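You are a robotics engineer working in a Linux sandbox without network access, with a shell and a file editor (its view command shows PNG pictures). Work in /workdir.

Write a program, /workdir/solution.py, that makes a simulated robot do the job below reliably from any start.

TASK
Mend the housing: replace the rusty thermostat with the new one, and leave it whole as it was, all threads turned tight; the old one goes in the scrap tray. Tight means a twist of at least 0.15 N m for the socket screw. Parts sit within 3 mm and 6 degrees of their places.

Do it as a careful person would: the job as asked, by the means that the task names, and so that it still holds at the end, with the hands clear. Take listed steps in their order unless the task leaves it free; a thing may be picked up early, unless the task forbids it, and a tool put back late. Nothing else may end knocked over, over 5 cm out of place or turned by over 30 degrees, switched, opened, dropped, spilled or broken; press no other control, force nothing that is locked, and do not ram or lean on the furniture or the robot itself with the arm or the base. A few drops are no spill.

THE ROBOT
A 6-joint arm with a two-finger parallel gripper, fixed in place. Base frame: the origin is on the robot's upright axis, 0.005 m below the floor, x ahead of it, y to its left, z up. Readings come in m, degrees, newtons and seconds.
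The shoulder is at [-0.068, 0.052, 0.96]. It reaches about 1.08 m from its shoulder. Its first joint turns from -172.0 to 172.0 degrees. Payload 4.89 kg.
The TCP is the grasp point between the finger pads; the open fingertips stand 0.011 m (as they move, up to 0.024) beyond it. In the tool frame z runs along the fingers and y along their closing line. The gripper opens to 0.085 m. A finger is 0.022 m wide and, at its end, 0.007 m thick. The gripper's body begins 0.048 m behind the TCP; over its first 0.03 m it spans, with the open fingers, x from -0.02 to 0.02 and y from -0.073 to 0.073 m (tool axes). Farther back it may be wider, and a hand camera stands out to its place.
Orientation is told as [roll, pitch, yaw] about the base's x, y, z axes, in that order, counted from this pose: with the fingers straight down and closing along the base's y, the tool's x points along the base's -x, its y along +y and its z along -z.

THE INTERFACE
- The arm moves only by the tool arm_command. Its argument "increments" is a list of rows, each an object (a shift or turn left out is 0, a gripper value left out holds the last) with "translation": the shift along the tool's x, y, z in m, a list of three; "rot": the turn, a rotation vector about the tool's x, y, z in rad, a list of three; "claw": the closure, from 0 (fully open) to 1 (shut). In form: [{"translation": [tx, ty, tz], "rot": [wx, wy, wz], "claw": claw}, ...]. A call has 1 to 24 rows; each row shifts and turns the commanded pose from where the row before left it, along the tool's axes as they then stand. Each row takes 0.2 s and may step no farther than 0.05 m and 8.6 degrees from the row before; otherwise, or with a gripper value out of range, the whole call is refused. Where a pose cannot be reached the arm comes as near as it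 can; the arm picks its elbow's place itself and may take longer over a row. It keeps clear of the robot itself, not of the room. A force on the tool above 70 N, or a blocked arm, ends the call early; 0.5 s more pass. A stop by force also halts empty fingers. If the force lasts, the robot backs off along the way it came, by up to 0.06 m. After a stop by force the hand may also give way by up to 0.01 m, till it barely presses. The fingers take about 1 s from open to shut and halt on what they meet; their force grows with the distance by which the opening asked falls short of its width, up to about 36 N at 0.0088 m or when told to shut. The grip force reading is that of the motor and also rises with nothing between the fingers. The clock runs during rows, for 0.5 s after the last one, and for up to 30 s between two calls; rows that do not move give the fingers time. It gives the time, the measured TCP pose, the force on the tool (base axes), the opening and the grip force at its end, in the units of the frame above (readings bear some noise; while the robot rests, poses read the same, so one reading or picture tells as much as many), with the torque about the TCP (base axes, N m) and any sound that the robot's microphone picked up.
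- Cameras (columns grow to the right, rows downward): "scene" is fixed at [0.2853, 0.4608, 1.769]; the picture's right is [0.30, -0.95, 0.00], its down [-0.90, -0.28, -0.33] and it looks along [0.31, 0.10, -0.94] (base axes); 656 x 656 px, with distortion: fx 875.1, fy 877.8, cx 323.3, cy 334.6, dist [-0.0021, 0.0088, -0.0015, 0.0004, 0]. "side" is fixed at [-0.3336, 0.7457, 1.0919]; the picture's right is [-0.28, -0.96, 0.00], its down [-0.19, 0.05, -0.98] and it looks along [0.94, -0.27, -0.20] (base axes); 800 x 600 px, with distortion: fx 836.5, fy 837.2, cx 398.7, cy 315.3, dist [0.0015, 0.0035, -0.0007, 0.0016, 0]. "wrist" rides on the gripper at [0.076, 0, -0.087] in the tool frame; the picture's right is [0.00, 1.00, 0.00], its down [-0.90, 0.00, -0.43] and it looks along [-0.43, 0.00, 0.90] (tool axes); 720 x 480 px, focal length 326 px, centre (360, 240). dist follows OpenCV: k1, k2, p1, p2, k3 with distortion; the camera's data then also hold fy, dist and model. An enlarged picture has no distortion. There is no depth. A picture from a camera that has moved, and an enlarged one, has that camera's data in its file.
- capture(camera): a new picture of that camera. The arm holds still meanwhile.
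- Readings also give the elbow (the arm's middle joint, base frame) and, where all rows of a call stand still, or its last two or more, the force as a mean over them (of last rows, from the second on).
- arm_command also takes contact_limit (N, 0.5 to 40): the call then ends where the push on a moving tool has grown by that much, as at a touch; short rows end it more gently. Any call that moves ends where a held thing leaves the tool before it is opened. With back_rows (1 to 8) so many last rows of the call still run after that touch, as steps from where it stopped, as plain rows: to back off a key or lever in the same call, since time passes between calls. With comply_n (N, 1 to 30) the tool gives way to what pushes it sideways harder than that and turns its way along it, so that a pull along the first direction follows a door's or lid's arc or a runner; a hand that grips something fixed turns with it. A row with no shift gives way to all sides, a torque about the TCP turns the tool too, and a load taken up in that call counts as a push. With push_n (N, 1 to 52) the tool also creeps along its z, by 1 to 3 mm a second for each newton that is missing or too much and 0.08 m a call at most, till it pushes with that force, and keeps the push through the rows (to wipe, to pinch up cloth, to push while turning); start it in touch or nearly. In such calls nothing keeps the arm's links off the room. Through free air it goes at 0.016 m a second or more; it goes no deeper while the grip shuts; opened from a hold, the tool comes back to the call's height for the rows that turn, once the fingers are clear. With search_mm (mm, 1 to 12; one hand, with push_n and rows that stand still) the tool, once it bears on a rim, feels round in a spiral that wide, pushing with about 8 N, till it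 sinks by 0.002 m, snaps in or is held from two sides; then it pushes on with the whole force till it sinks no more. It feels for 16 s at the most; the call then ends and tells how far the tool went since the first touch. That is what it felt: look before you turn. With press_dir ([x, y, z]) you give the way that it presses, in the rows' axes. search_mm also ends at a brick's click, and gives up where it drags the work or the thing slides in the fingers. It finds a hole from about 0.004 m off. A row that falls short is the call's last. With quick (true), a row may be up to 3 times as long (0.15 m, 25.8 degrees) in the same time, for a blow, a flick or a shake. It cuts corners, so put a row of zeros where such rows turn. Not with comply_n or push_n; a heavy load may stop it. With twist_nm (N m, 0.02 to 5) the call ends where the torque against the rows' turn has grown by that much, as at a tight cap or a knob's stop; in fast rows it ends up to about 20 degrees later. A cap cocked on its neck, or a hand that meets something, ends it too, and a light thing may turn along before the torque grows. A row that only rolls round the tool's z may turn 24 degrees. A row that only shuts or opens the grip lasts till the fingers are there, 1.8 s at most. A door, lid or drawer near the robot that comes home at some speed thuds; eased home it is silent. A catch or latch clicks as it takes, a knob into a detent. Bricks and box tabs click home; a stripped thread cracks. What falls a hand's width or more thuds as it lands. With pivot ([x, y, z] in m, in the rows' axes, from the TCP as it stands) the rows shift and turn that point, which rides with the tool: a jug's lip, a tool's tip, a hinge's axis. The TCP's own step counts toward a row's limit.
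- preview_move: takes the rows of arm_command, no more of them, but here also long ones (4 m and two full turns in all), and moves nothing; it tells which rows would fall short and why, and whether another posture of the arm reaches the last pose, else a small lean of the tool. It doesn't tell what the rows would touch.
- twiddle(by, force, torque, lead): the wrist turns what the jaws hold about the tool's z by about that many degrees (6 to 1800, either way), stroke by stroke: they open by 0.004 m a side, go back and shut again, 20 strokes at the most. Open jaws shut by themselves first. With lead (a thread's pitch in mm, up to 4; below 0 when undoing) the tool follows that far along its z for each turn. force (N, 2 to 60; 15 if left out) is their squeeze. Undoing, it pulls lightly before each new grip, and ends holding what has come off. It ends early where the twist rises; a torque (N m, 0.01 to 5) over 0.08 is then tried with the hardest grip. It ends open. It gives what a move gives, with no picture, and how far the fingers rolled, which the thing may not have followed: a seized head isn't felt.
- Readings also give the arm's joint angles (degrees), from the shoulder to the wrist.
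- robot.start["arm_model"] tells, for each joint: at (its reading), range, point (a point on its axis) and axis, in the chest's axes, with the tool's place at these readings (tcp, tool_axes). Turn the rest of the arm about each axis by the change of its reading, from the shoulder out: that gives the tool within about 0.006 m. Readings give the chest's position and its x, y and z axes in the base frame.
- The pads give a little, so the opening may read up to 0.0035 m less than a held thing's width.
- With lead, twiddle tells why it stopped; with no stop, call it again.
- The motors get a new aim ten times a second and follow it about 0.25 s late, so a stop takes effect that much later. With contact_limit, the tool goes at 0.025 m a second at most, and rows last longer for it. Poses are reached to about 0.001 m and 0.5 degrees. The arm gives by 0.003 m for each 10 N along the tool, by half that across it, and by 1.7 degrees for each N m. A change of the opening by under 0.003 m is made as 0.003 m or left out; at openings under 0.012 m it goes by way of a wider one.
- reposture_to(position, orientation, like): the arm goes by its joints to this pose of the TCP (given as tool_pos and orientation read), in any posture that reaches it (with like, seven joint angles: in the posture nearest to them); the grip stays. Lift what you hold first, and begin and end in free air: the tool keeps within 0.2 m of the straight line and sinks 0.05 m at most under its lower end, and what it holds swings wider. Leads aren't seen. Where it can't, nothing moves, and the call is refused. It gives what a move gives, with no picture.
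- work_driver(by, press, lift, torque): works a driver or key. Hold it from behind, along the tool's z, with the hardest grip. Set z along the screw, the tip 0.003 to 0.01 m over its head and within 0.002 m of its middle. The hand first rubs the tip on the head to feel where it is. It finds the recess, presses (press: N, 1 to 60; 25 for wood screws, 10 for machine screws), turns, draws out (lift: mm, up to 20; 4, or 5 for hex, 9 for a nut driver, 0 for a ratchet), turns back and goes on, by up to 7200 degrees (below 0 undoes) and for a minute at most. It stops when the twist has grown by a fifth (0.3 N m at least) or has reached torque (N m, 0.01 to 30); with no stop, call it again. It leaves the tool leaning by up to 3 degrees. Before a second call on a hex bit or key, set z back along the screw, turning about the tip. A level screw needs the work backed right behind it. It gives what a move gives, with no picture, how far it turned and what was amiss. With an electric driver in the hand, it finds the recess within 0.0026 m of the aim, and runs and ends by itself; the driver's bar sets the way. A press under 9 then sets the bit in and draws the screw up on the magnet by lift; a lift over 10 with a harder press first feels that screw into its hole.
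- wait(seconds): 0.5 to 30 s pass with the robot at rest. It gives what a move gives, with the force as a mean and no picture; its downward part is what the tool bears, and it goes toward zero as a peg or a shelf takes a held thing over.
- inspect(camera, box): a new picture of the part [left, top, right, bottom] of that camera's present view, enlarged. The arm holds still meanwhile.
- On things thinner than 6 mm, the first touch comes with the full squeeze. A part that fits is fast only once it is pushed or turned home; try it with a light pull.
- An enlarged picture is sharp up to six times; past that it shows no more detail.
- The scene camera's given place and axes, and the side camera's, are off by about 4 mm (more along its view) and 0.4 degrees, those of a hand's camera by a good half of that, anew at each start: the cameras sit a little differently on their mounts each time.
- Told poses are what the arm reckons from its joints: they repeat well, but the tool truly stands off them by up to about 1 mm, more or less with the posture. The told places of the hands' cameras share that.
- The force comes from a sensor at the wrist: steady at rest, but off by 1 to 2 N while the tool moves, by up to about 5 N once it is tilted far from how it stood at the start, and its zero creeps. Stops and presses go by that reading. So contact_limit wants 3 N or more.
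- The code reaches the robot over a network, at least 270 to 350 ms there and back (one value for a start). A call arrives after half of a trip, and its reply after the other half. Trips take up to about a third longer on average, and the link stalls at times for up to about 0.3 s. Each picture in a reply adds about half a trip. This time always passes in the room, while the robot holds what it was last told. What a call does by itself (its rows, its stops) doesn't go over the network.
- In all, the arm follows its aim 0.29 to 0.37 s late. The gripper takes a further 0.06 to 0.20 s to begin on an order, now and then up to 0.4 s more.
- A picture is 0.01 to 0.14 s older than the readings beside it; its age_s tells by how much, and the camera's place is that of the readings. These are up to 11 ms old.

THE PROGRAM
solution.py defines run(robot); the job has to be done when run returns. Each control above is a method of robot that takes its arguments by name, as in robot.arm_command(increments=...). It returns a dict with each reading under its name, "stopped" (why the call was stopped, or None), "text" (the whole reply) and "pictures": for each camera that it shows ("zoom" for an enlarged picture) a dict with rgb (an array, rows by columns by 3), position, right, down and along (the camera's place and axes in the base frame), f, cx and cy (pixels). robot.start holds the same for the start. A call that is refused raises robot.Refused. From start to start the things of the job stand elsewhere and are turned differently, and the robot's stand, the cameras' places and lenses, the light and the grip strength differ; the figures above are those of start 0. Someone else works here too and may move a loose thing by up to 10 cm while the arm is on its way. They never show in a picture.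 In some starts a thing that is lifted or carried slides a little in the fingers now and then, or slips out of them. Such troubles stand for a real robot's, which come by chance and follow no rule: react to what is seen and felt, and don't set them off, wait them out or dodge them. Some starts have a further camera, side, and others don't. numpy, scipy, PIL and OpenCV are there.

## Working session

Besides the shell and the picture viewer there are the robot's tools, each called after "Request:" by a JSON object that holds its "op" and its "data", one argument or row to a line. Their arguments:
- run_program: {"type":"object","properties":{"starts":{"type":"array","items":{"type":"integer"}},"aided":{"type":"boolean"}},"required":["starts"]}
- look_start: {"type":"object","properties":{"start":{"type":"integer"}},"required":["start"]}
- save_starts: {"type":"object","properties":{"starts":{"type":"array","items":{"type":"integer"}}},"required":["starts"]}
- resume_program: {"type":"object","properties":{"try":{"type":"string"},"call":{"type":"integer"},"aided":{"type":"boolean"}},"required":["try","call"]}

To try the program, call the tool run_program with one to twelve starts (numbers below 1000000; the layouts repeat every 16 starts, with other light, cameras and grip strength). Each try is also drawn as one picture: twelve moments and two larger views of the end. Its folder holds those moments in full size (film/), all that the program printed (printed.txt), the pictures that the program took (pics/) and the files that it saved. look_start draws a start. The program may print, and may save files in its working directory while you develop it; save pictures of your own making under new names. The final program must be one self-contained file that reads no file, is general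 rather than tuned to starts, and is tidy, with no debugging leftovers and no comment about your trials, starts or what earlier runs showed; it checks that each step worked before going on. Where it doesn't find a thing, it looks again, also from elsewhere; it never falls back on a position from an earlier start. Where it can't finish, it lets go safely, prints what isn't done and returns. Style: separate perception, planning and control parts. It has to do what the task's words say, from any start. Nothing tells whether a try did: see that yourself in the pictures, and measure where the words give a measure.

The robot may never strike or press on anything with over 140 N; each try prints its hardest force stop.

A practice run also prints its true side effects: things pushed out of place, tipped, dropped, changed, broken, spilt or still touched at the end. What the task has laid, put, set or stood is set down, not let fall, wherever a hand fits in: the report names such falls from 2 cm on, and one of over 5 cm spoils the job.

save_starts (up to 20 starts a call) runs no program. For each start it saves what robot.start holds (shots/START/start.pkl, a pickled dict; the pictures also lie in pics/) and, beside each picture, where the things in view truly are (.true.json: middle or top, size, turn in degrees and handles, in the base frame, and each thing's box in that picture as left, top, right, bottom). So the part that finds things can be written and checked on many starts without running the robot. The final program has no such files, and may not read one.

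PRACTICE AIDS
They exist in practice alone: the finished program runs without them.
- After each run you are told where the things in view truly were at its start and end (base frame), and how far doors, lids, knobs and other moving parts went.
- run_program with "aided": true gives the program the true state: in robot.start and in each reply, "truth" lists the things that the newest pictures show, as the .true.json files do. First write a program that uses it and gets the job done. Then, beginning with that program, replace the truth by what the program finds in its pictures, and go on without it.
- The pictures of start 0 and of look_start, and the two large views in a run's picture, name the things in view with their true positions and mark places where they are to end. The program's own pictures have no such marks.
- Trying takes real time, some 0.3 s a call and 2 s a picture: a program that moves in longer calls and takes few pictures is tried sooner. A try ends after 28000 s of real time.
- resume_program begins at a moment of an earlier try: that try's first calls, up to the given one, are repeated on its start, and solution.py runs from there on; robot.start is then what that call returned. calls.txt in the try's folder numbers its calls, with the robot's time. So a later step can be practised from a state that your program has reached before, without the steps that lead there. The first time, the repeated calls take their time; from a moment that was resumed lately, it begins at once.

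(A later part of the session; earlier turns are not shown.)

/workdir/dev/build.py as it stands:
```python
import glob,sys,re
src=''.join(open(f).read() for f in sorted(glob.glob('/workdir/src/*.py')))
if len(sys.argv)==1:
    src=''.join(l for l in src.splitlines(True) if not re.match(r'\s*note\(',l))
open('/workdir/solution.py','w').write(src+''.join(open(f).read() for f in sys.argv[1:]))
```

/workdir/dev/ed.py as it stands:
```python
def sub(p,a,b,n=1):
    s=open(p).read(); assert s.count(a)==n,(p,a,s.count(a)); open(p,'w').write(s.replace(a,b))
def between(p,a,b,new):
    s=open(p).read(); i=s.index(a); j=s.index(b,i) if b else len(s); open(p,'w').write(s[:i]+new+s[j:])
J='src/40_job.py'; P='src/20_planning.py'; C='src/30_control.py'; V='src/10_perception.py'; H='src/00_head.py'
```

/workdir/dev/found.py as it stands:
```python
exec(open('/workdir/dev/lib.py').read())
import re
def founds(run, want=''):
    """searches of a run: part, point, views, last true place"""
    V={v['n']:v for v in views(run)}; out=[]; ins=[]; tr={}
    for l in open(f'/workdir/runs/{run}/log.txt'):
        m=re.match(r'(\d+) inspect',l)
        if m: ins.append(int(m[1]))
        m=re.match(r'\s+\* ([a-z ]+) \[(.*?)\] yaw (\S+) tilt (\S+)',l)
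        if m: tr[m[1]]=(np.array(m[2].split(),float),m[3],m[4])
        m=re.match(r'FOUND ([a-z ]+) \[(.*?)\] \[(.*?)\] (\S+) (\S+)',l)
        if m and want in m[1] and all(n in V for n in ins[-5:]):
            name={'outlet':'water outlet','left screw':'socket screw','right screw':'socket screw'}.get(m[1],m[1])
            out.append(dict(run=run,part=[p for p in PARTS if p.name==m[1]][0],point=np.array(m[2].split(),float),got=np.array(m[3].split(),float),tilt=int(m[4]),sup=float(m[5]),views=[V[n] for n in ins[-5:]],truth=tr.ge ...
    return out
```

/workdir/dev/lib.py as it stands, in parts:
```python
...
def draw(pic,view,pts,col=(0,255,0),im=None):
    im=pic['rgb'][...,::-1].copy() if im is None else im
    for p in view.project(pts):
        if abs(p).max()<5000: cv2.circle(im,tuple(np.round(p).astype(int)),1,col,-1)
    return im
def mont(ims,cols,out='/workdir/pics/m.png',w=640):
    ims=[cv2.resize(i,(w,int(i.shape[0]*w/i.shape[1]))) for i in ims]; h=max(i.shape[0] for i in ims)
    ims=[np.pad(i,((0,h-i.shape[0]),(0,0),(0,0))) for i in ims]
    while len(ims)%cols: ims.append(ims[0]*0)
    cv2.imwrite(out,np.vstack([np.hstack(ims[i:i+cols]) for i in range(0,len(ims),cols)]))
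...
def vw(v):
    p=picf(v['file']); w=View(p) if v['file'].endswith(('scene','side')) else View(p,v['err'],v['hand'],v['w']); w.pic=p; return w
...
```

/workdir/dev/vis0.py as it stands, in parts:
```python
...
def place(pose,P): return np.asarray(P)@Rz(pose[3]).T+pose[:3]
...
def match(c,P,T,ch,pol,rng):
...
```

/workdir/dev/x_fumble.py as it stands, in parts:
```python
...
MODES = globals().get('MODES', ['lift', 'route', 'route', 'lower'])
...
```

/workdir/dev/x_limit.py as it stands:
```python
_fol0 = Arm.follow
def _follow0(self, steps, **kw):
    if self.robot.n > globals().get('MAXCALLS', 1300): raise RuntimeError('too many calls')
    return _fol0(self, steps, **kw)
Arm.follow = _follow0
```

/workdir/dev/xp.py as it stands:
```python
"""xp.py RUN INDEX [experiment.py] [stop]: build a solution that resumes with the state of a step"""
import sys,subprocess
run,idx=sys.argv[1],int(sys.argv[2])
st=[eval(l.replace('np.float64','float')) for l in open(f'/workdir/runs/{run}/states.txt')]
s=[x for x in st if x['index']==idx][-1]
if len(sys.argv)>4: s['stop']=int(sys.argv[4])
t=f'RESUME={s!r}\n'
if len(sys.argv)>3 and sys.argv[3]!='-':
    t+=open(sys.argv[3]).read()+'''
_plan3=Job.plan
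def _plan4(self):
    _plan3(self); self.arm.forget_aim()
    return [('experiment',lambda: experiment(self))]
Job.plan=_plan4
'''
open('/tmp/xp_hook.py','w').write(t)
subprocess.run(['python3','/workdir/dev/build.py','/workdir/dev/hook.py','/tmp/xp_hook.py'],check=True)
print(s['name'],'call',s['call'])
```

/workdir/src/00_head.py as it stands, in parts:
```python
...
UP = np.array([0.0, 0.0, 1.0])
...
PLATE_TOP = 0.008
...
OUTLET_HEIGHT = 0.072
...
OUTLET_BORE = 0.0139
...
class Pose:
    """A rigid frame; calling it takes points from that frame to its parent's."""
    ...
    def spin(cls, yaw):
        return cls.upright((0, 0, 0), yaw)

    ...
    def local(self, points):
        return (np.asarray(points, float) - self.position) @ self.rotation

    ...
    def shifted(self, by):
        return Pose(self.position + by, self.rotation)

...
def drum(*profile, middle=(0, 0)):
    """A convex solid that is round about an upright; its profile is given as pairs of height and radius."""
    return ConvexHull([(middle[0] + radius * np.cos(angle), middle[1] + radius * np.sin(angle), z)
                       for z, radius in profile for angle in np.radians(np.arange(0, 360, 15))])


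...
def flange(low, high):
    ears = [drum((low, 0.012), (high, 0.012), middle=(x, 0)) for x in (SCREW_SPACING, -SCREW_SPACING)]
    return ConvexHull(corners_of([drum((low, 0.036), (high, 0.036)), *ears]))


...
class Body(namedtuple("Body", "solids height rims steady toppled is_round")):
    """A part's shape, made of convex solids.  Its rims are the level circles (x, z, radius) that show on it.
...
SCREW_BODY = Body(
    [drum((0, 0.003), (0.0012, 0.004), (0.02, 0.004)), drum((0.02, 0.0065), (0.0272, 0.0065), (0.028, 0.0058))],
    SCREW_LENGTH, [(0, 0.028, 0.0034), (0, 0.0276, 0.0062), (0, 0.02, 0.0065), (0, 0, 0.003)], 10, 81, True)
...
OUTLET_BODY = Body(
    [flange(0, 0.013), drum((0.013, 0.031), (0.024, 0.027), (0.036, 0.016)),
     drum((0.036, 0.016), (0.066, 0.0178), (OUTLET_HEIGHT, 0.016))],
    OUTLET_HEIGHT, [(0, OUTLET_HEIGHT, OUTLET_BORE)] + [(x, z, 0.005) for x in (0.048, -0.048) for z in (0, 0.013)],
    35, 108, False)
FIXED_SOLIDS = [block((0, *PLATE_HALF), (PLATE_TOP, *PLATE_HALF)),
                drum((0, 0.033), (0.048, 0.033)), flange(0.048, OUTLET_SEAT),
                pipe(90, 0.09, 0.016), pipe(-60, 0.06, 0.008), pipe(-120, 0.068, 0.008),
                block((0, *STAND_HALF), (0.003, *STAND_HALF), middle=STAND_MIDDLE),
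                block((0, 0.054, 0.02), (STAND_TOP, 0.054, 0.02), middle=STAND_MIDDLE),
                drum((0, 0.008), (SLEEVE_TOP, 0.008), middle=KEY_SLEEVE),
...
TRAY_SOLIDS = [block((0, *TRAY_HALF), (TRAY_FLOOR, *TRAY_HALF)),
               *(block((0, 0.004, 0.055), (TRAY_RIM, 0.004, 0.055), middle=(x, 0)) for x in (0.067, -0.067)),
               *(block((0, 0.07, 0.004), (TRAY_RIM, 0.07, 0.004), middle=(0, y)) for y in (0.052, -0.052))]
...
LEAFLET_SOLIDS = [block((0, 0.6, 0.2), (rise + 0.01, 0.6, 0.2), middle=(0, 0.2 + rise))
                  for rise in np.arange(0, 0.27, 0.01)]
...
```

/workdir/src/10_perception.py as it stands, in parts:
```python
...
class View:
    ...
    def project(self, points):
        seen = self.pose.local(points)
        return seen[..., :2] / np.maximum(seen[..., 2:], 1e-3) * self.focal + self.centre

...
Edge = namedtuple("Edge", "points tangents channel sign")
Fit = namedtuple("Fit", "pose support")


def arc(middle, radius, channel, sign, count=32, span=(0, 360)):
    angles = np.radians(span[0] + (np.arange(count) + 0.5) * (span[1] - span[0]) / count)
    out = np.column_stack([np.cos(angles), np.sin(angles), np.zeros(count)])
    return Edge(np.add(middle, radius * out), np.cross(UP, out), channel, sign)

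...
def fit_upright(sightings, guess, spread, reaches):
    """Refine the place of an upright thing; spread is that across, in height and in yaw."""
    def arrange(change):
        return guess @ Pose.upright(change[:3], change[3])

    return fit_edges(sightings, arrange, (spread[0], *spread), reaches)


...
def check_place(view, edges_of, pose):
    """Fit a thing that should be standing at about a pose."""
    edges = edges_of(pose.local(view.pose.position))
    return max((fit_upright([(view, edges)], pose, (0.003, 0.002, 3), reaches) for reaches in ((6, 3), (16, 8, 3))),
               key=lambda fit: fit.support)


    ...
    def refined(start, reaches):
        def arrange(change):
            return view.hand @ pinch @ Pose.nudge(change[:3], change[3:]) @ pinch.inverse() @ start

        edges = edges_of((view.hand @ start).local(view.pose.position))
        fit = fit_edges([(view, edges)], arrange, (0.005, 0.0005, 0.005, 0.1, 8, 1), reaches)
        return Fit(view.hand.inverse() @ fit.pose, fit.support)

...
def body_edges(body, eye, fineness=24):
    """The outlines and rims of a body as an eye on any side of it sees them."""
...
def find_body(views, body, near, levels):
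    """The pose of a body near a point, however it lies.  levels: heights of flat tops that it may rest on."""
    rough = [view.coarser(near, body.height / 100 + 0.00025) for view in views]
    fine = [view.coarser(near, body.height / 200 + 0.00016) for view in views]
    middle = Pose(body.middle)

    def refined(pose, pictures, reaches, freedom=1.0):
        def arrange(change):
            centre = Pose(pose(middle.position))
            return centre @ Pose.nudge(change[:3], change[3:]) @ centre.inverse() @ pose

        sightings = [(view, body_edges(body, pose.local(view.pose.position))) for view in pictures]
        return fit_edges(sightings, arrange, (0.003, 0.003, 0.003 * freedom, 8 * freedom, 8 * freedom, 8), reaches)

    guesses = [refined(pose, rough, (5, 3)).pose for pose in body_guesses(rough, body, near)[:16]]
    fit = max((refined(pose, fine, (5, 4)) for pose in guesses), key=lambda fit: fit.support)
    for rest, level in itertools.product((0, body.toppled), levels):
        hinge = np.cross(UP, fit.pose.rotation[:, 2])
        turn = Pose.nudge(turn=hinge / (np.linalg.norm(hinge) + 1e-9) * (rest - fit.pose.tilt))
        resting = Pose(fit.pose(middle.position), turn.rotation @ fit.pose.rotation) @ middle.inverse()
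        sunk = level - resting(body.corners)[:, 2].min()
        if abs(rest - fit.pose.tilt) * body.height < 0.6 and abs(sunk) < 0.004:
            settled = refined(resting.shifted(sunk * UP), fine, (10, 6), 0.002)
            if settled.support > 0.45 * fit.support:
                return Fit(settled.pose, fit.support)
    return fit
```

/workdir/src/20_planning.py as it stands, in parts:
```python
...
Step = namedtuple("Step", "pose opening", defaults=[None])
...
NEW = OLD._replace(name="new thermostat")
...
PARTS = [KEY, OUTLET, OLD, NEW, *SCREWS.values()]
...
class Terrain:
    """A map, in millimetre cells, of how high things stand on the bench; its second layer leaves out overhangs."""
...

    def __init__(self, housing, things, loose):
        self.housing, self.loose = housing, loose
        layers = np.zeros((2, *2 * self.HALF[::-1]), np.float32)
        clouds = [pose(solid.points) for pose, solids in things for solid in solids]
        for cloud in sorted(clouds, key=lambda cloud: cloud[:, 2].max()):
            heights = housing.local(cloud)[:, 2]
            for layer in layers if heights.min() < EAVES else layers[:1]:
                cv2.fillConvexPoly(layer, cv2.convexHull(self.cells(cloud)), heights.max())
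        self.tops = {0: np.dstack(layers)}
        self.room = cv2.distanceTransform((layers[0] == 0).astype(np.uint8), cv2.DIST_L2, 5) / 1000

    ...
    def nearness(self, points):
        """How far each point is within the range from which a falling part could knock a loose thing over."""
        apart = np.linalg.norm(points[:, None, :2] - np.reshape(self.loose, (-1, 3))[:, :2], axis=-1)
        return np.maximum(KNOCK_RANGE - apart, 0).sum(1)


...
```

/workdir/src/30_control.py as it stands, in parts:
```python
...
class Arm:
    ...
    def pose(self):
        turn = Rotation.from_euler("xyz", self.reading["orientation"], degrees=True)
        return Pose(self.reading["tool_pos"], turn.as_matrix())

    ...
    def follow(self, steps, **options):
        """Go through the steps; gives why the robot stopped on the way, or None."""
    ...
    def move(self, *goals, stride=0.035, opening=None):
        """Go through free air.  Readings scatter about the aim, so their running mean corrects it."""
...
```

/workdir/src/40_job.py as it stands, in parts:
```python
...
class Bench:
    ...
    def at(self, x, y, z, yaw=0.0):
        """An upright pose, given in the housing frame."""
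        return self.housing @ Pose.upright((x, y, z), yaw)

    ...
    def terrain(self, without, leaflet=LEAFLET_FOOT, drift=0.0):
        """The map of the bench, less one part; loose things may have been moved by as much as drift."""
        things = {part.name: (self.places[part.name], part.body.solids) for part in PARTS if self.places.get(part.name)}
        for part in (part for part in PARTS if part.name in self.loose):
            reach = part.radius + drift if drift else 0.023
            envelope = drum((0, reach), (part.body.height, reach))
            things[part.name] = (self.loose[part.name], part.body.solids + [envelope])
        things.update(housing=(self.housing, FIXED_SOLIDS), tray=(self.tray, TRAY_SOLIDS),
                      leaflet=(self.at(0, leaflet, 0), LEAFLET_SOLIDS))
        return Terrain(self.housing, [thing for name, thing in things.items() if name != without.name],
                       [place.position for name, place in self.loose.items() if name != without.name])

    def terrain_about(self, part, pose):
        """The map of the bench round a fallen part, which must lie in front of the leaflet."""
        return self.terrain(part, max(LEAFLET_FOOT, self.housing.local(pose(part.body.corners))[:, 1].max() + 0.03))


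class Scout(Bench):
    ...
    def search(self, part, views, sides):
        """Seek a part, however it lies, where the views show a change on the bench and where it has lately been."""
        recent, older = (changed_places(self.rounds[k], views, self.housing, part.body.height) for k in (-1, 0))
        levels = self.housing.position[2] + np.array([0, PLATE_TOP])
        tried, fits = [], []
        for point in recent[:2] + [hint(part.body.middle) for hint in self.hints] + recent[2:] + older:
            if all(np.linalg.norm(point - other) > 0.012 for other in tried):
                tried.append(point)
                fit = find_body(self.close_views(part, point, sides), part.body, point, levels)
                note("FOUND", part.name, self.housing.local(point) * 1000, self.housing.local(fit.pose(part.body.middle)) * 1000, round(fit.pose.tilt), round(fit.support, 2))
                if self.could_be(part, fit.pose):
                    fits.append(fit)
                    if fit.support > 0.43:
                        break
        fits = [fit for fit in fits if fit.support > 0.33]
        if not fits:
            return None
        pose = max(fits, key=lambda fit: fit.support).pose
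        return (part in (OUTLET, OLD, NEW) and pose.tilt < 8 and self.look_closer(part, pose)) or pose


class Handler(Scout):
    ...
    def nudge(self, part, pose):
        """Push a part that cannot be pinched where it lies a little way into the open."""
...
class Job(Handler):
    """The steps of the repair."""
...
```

View /workdir/pics/m.png

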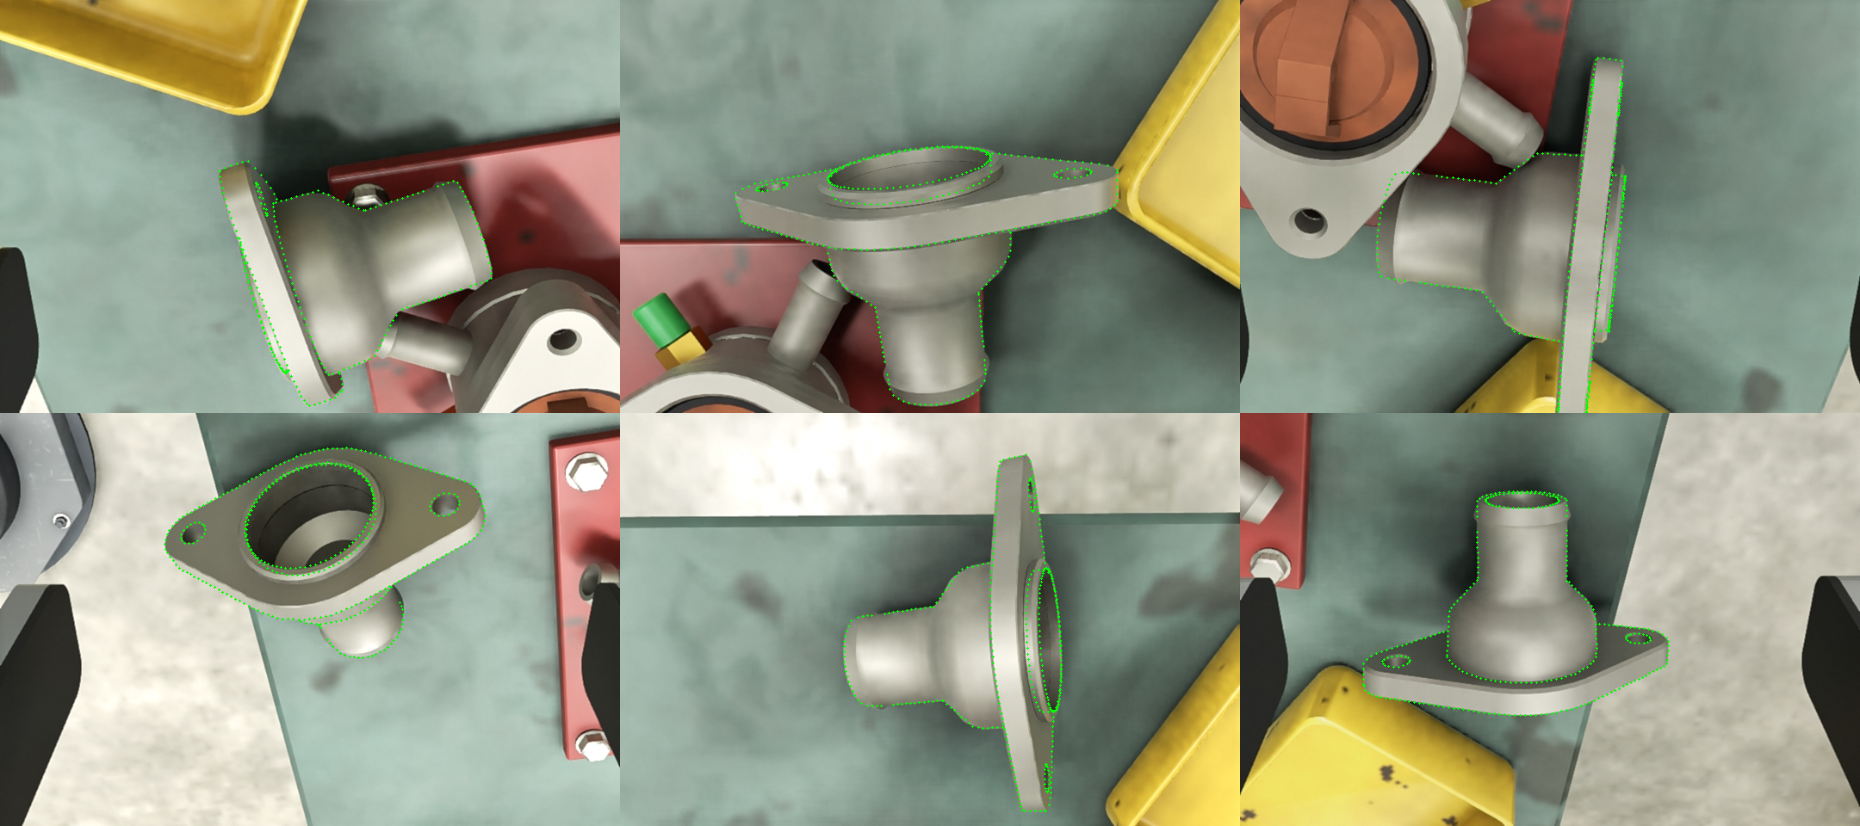

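```bash
cd /workdir && python3 - <<'E'
exec(open('dev/ed.py').read())
between(H,"OUTLET_BODY = Body(","FIXED_SOLIDS","""OUTLET_BODY = Body(
    [drum((0, 0.0268), (0.001, 0.0275), (0.004, 0.0275)), flange(0.0045, 0.0126),
     drum((0.013, 0.029), (0.028, 0.0282), (0.0405, 0.017)), drum((0.0405, 0.017), (OUTLET_HEIGHT, 0.017))],
    OUTLET_HEIGHT,
    [(0, OUTLET_HEIGHT, OUTLET_BORE), (0, 0, 0.024), *((x, z, 0.005) for x in (0.048, -0.048) for z in (0.004, 0.013))],
    35, 108, False)

""")
E
cat > /tmp/a.py <<'E'
exec(open('/workdir/dev/found.py').read())
for run in ('035_start111','032_start101','032_start100'):
  for f in founds(run,'outlet')[:12]:
    if f['sup']<0.26: continue
    vs=[vw(v) for v in f['views']]; Hh=f['views'][0]['H']
    fit=find_body(vs,OUTLET_BODY,Hh(f['point']/1000),Hh.position[2]+np.array([0,PLATE_TOP]))
    print(f['sup'],'->',round(fit.support,2),Hh.local(fit.pose(0.036*UP))*1000,round(fit.pose.tilt),f['truth'],flush=True)
E
cat > /tmp/b.py <<'E'
exec(open('/workdir/dev/found.py').read())
ims=[]
for run in ('031_start90','032_start97','032_start100'):
    f=[f for f in founds(run,'screw') if f['tilt']>60 and f['sup']>0.42][0]
    vs=[vw(v) for v in f['views']]; Hh=f['views'][0]['H']
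    fit=find_body(vs,SCREW_BODY,Hh(f['point']/1000),Hh.position[2]+np.array([0,PLATE_TOP]))
    print(f['sup'],Hh.local(fit.pose(0.014*UP))*1000,f['truth'])
    for v in vs:
        im=draw(v.pic,v,fit.pose(body_edges(SCREW_BODY,fit.pose.local(v.pose.position),24)[0].points)); c=v.project(fit.pose(0.014*UP)).astype(int)
        ims.append(np.pad(im,((130,130),(130,130),(0,0)))[c[1]:c[1]+260,c[0]:c[0]+260])
mont(ims,5,w=360)
E
(python3 /tmp/a.py > /tmp/a.txt &) ; python3 /tmp/b.py; sleep 200; cat /tmp/a.txt
```

```text
0.56 [ -70.91 -168.85    5.95] (array([ -69.18, -169.66,    5.41]), '138', '81')
0.47 [ -21.72 -149.13    5.93] (array([ -20.12, -147.66,    4.61]), '59', '81')
0.44 [173.92  24.21  21.4 ] (array([174.15,  24.49,  23.4 ]), '-178', '74')
0.37 -> 0.76 [-64.29 -55.29  31.7 ] 98 (array([-64.39, -55.65,  32.79]), '4', '98')
0.41 -> 0.4 [ 0.65  4.74 25.2 ] 172 (array([-64.39, -55.65,  32.79]), '4', '98')
0.42 -> 0.42 [ 0.07  0.05 84.52] 0 (array([-64.39, -55.65,  32.79]), '4', '98')
0.4 -> 0.4 [-64.89 -54.72  30.89] 96 (array([-64.39, -55.65,  32.79]), '4', '98')
0.36 -> 0.29 [-3.35 13.94 29.71] 151 (array([-64.39, -55.65,  32.79]), '4', '98')
0.27 -> 0.28 [-53.23 -57.11  30.79] 83 (array([-64.39, -55.65,  32.79]), '4', '98')
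0.36 -> 0.31 [ 2.92  2.92 26.12] 173 (array([-64.39, -55.65,  32.79]), '4', '98')
```

View /workdir/pics/m.png

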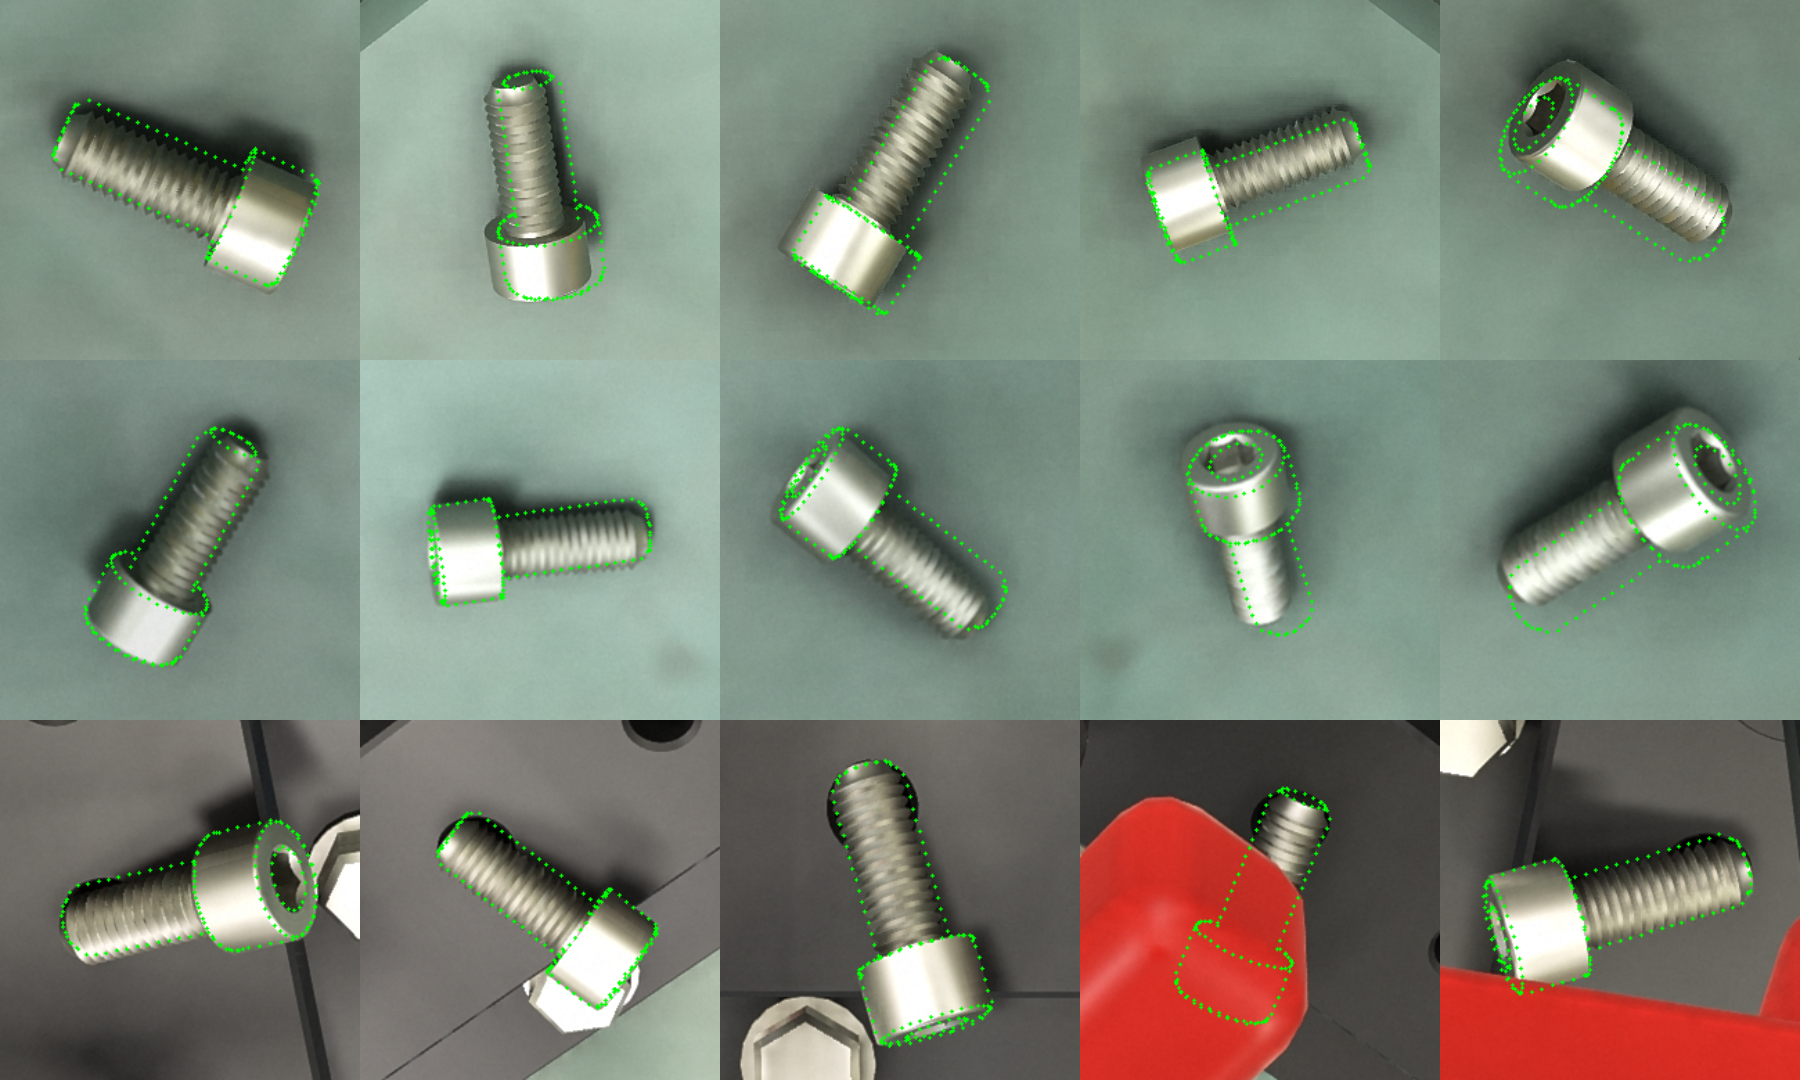

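```bash
cd /workdir && tail -n +8 /tmp/a.txt; python3 - <<'E'
exec(open('dev/ed.py').read())
sub(V,"""            settled = refined(resting.shifted(sunk * UP), fine, (10, 6), 0.002)
""","""            settled = best_of(refined(resting.shifted(sunk * UP), fine, reaches, 0.002) for reaches in WIDE_AND_NARROW)
""")
sub(V,"""    fit = max((refined(pose, fine, (5, 4)) for pose in guesses), key=lambda fit: fit.support)
""","""    fit = best_of(refined(pose, fine, (5, 4)) for pose in guesses)
    for _ in range(2):
        fit = best_of([fit, *(refined(fit.pose, fine, reaches) for reaches in WIDE_AND_NARROW)])
""")
sub(V,'''Fit = namedtuple("Fit", "pose support")
''','''Fit = namedtuple("Fit", "pose support")
WIDE_AND_NARROW = ((12, 6, 4), (4, 4))


def best_of(fits):
    return max(fits, key=lambda fit: fit.support)
''')
sub(V,"max(fits, key=lambda fit: fit.support).pose","best_of(fits).pose",4)
sub(J,"max(fits, key=lambda fit: fit.support).pose","best_of(fits).pose")
sub(V,"""    return max((fit_upright([(view, edges)], pose, (0.003, 0.002, 3), reaches) for reaches in ((6, 3), (16, 8, 3))),
               key=lambda fit: fit.support)
""","""    return best_of(fit_upright([(view, edges)], pose, (0.003, 0.002, 3), reaches) for reaches in ((6, 3), (16, 8, 3)))
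""")
E
cat > /tmp/b.py <<'E'
exec(open('/workdir/dev/found.py').read())
ims=[]
for run in ('031_start90','032_start97','032_start109','030_start71','027_start73','026_start60'):
  for f in [f for f in founds(run,'screw') if f['tilt']>60 and f['sup']>0.40][:2]:
    vs=[vw(v) for v in f['views']]; Hh=f['views'][0]['H']
    fit=find_body(vs,SCREW_BODY,Hh(f['point']/1000),Hh.position[2]+np.array([0,PLATE_TOP]))
    print(f['sup'],round(fit.support,2),f['got'],Hh.local(fit.pose(0.014*UP))*1000,f['truth'],flush=True)
    for v in vs[::2]:
        im=draw(v.pic,v,fit.pose(body_edges(SCREW_BODY,fit.pose.local(v.pose.position),24)[0].points)); c=v.project(fit.pose(0.014*UP)).astype(int)
        ims.append(np.pad(im,((130,130),(130,130),(0,0)))[c[1]:c[1]+260,c[0]:c[0]+260])
mont(ims,6,w=280)
E
time python3 /tmp/b.py
```

```text
0.56 0.56 [ -70.91 -168.85    5.95] [ -71.04 -168.78    5.95] (array([ -69.18, -169.66,    5.41]), '138', '81')
0.47 0.47 [ -21.72 -149.13    5.93] [ -21.62 -148.98    5.93] (array([ -20.12, -147.66,    4.61]), '59', '81')
0.57 0.58 [ 63.7  101.06   5.95] [ 63.65 101.1    5.95] (array([ 63.31, 101.81,   4.78]), '69', '81')
0.46 0.51 [ 249.87 -139.85    5.94] [ 249.92 -140.92    5.94] (array([ 249.5 , -141.61,    4.78]), '120', '81')
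0.54 0.54 [108.81  -7.55   5.93] [108.89  -7.72   5.93] (array([109.62,  -7.27,   4.99]), '107', '81')
0.56 0.56 [ 181.03 -140.59    5.93] [ 181.01 -140.54    5.94] (array([ 182.25, -140.31,    4.99]), '84', '81')
0.6 0.6 [ 95.66 -36.57   5.94] [ 96.53 -37.11   5.94] (array([ 96.44, -37.6 ,   5.59]), '-35', '81')
0.51 0.51 [118.68 -80.84   5.93] [118.9  -80.76   5.93] (array([119.55, -80.25,   5.59]), '-120', '81')
0.46 0.46 [109.08   3.02   5.94] [109.09   3.05   5.94] (array([108.8 ,   3.58,   4.39]), '-99', '81')
0.47 0.47 [  80.96 -160.46    5.94] [  80.87 -160.17    5.94] (array([  80.43, -161.36,    4.39]), '-107', '81')
real	0m43.023s
user	0m39.927s
sys	0m0.152s
```

View /workdir/pics/m.png

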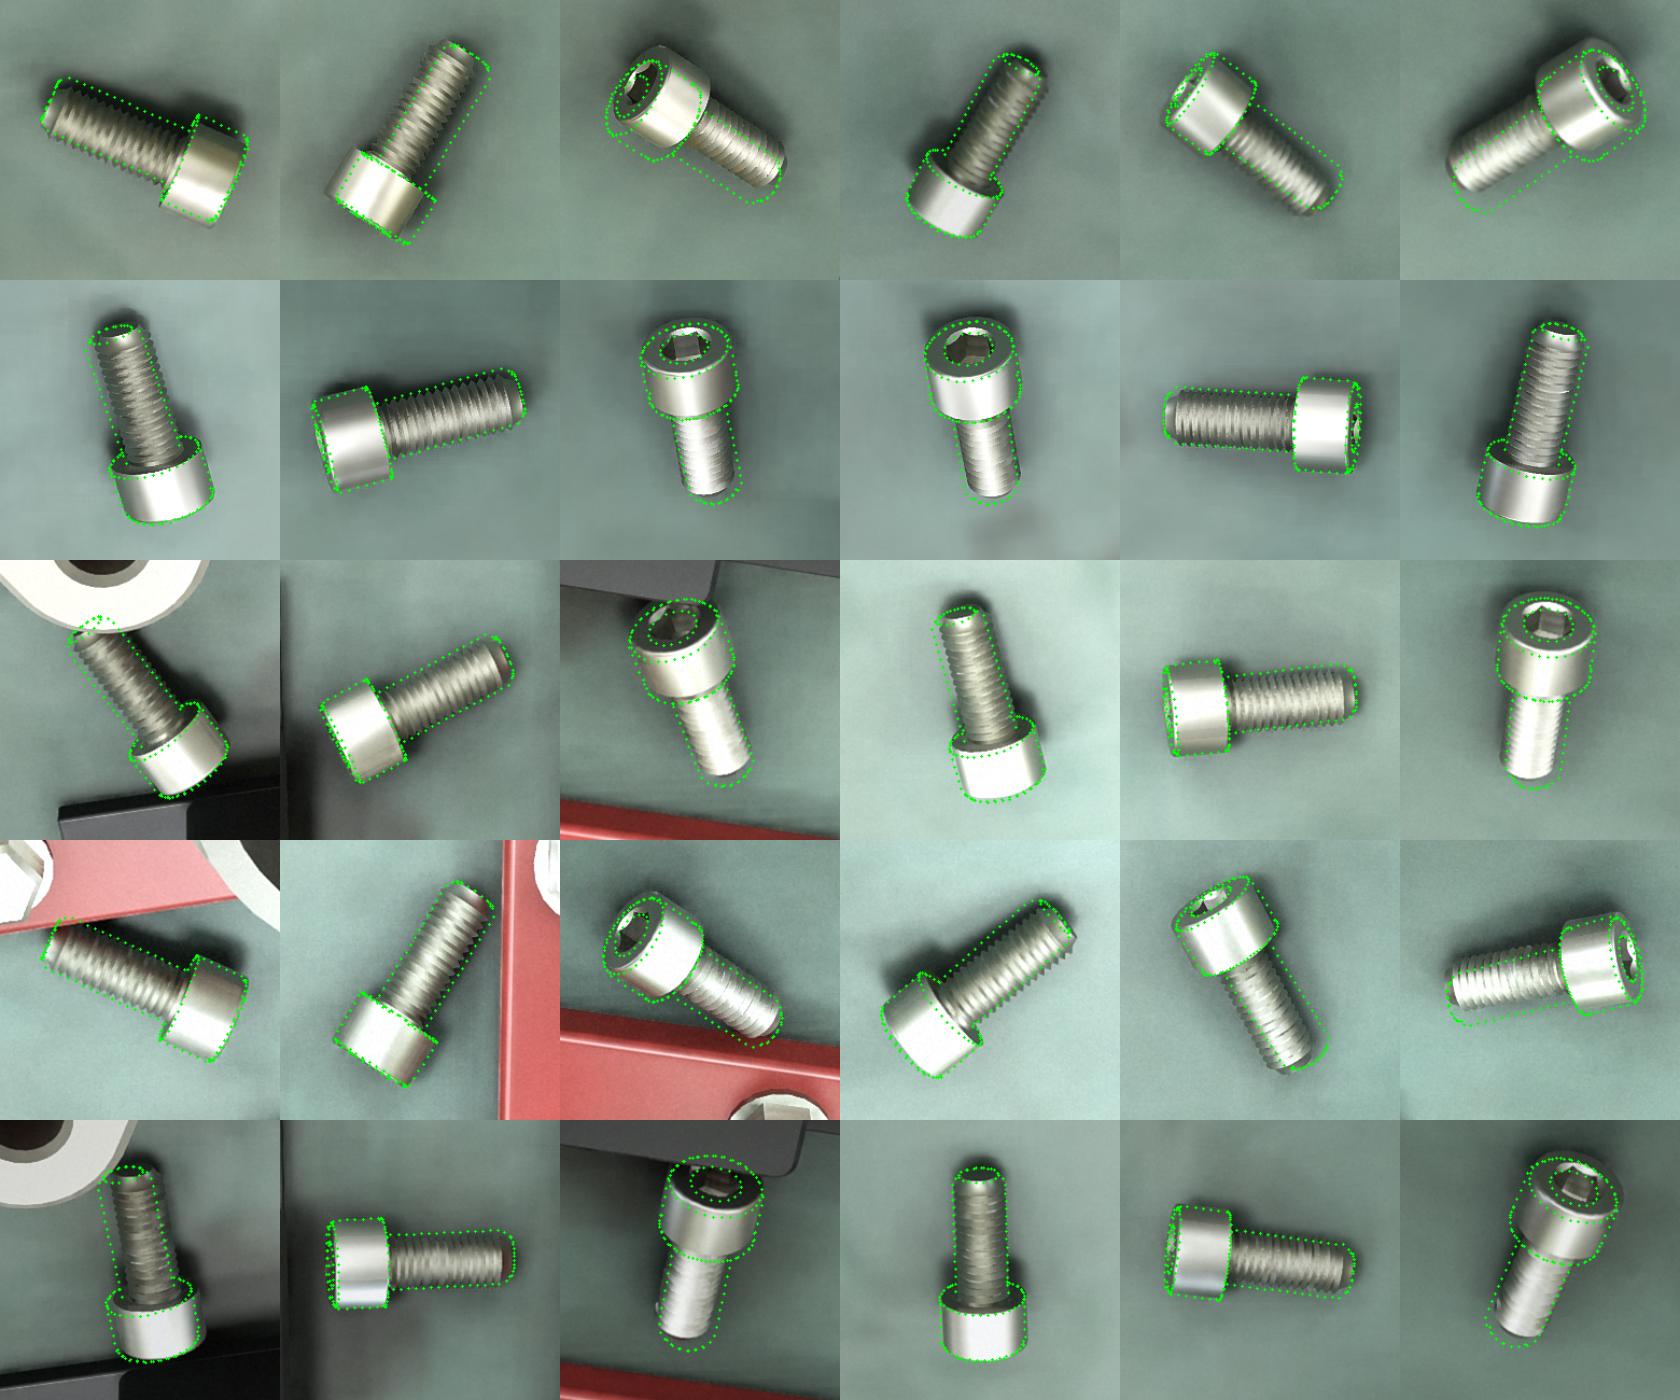

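```bash
cd /workdir && cat > /tmp/e.py <<'E'
def experiment(job):
    arm = job.arm
    arm.follow([Step(arm.aim, 0.0515), Step(arm.aim), Step(arm.aim)])
    goal = job.at(0.160, -0.135, 0.118, -5) @ Pose.nudge(turn=(Pose.spin(-arm.aim.yaw) @ arm.aim).turn * 47.5 / 40.9)
    try:
        arm.move(goal, stride=0.009)
        arm.move(goal.shifted(-0.03 * UP), stride=0.009)
    except Dropped: print('dropped')
    arm.robot.wait(seconds=2)
E
python3 dev/xp.py 035_start115 6 /tmp/e.py
```

```text
seat the new thermostat call 223
```

Request:
{"op": "resume_program", "data": {
  "try": "runs/035_start115",
  "call": 369,
  "aided": true
}}

```text
start 115: the program ran to its end; ended at 733 s after 4 calls; force stops 0; side effects: th new on the floor; picture: runs/036_start115/film.png
truly, at the start (base frame, m): new thermostat middle [0.544, 0.538, 0.768], turned -20.0 degrees; water outlet middle [0.561, 0.647, 0.834], turned -46.0 degrees; socket screw middle [0.527, 0.682, 0.805], turned -46.0 degrees; socket screw middle [0.594, 0.613, 0.805], turned -46.0 degrees; rusty thermostat middle [0.561, 0.647, 0.792], turned -46.0 degrees; scrap top [0.386, 0.727, 0.744], turned -24.0 degrees; scrap tray middle [0.386, 0.727, 0.757], turned -24.0 degrees; hex key middle [0.724, 0.5, 0.813], turned -46.0 degrees
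truly, at the end (base frame, m): new thermostat middle [0.192, 0.381, 0.024], turned 98.0 degrees; water outlet middle [0.426, 0.571, 0.776], turned -46.0 degrees; socket screw middle [0.673, 0.552, 0.758], turned -50.0 degrees; socket screw middle [0.694, 0.53, 0.758], turned 120.0 degrees; rusty thermostat middle [0.382, 0.721, 0.772], turned -27.0 degrees; hex key middle [0.723, 0.5, 0.813], turned 44.0 degrees; scrap tray middle [0.386, 0.727, 0.757], turned -24.0 degrees; leaflet middle [0.65, 0.892, 0.873], turned -63.0 degrees
dropped
Done.
```

```bash
cd /workdir && grep -v "\* [shwlr]" runs/036_start115/log.txt | cut -c1-250
```

```text
1 capture {'camera': 'wrist'} 
      * new thermostat [596. 466. 839.] yaw -177 tilt 22 [798. 879.]
2 t=728.5 arm [3] p=[ 147.87 -103.89  106.28] y=23.4 tl=40.8 F=[-2.91 -2.09 -0.49] T=[ 0.18 -0.32  0.06] w=54.5 g=20.7 
      * new thermostat [154.31 -99.97  98.88] yaw -131 tilt 22 [ 58.88 139.88]
3 t=730.2 arm [5] p=[ 156.73 -125.95  114.78] y=3.2 tl=45.3 F=[-3.   -2.67  0.9 ] T=[ 0.19 -0.23  0.26] w=52.1 g=0.0 stopped in row 4: the held thing left the tool; the commanded pose is now the measured one heard=thud
      * new thermostat [  20.66 -435.32 -609.12] yaw -68 tilt 44 [-655.12 -563.12]
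4 t=733.0 wai [2] p=[ 156.73 -125.81  114.78] y=3.2 tl=45.3 F=[-3.03 -2.49  0.85] T=[ 0.18 -0.23  0.24] w=52.1 g=0.0  heard=thud
      * new thermostat [ -65.38 -449.5  -715.12] yaw 144 tilt 127 [-754.12 -676.12]
```

```bash
cd /workdir && python3 - <<'E'
exec(open('dev/ed.py').read())
between(J,'        """The map of the bench, less one part;','    def terrain_about','''        """The map of the bench, less one part; a loose thing that tips easily may have been moved by the drift."""
        things = {part.name: (self.places[part.name], part.body.solids) for part in PARTS if self.places.get(part.name)}
        for part in (part for part in PARTS if part.name in self.loose):
            reach = part.radius + drift if drift and part is NEW else 0.023
            envelope = drum((0, reach), (part.body.height, reach))
            things[part.name] = (self.loose[part.name], part.body.solids + [envelope])
        things.update(housing=(self.housing, FIXED_SOLIDS), tray=(self.tray, TRAY_SOLIDS),
                      leaflet=(self.at(0, leaflet, 0), LEAFLET_SOLIDS))
        unsteady = [place.position for name, place in self.loose.items() if name == NEW.name != without.name]
        return Terrain(self.housing, [thing for name, thing in things.items() if name != without.name], unsteady)

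''')
sub(P,'''    def __init__(self, housing, things, loose):
        self.housing, self.loose = housing, loose''','''    def __init__(self, housing, things, unsteady):
        self.housing, self.unsteady = housing, unsteady''')
sub(P,"np.reshape(self.loose, (-1, 3))","np.reshape(self.unsteady, (-1, 3))")
sub(P,"could knock a loose thing over","could knock an unsteady thing over")
E
# when and how far are loose things moved by the other person?
python3 - <<'E'
import glob,re,numpy as np
for f in sorted(glob.glob('/workdir/runs/0[23]*/log.txt')):
    t=open(f).read()
    if 'FUMBLE' in t or not re.search('===== 0 ',t): continue
    last={};sec=0;call='';out=[]
    for l in t.split('\n'):
        if l.startswith('====='): sec=int(l.split()[1])
        if re.match(r'\d+ t=',l): call=l
        m=re.match(r'\s+\* (new thermostat|water outlet|scrap tray) \[(.*?)\] yaw \S+ tilt (\S+)',l)
        if m:
            p=np.array(m[2].split(),float)
            if abs(p[2])>400: continue
            q=last.get(m[1])
            if q is not None and np.linalg.norm(p-q)>15 and abs(p[2]-q[2])<4 and p[2]<40 and m[3]=='0': out.append(f"#{sec} {m[1][:5]} {q[:2].round()}->{p[:2].round()} hand {re.search(r'p=(.*?]) ',call)[1]} w={re.search(r'w=(\S+)',call)[1]}")
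            last[m[1]]=p
    if out: print(f[14:26],*out)
E
```

```text
022_start53/ #6 new t [  51. -124.]->[  75. -138.] hand [  1.37 -92.21  87.9 ] w=29.9
022_start55/ #6 new t [-209.  -59.]->[-237.  -56.] hand [-147.91  -67.08   86.92] w=29.9
026_start60/ #7 water [   0. -140.]->[  87. -112.] hand [  -0.34 -140.35  102.79] w=55.3
030_start69/ #7 water [-201. -100.]->[-267. -118.] hand [-199.97  -99.73  103.7 ] w=55.2
```

```bash
cd /workdir && cp -r src src_v6 && cat > /tmp/pre.py <<'E'
FUMBLE={'outlet':0.7,'thermostat':0.7}; MODES=['route']; MAXCALLS=1100
_p8=Job.plan
Job.plan=lambda self: _p8(self)[:8]+_p8(self)[-1:]
E
python3 dev/build.py dev/hook.py /tmp/pre.py dev/x_fumble.py dev/x_limit.py
```

```text
(no output)
```

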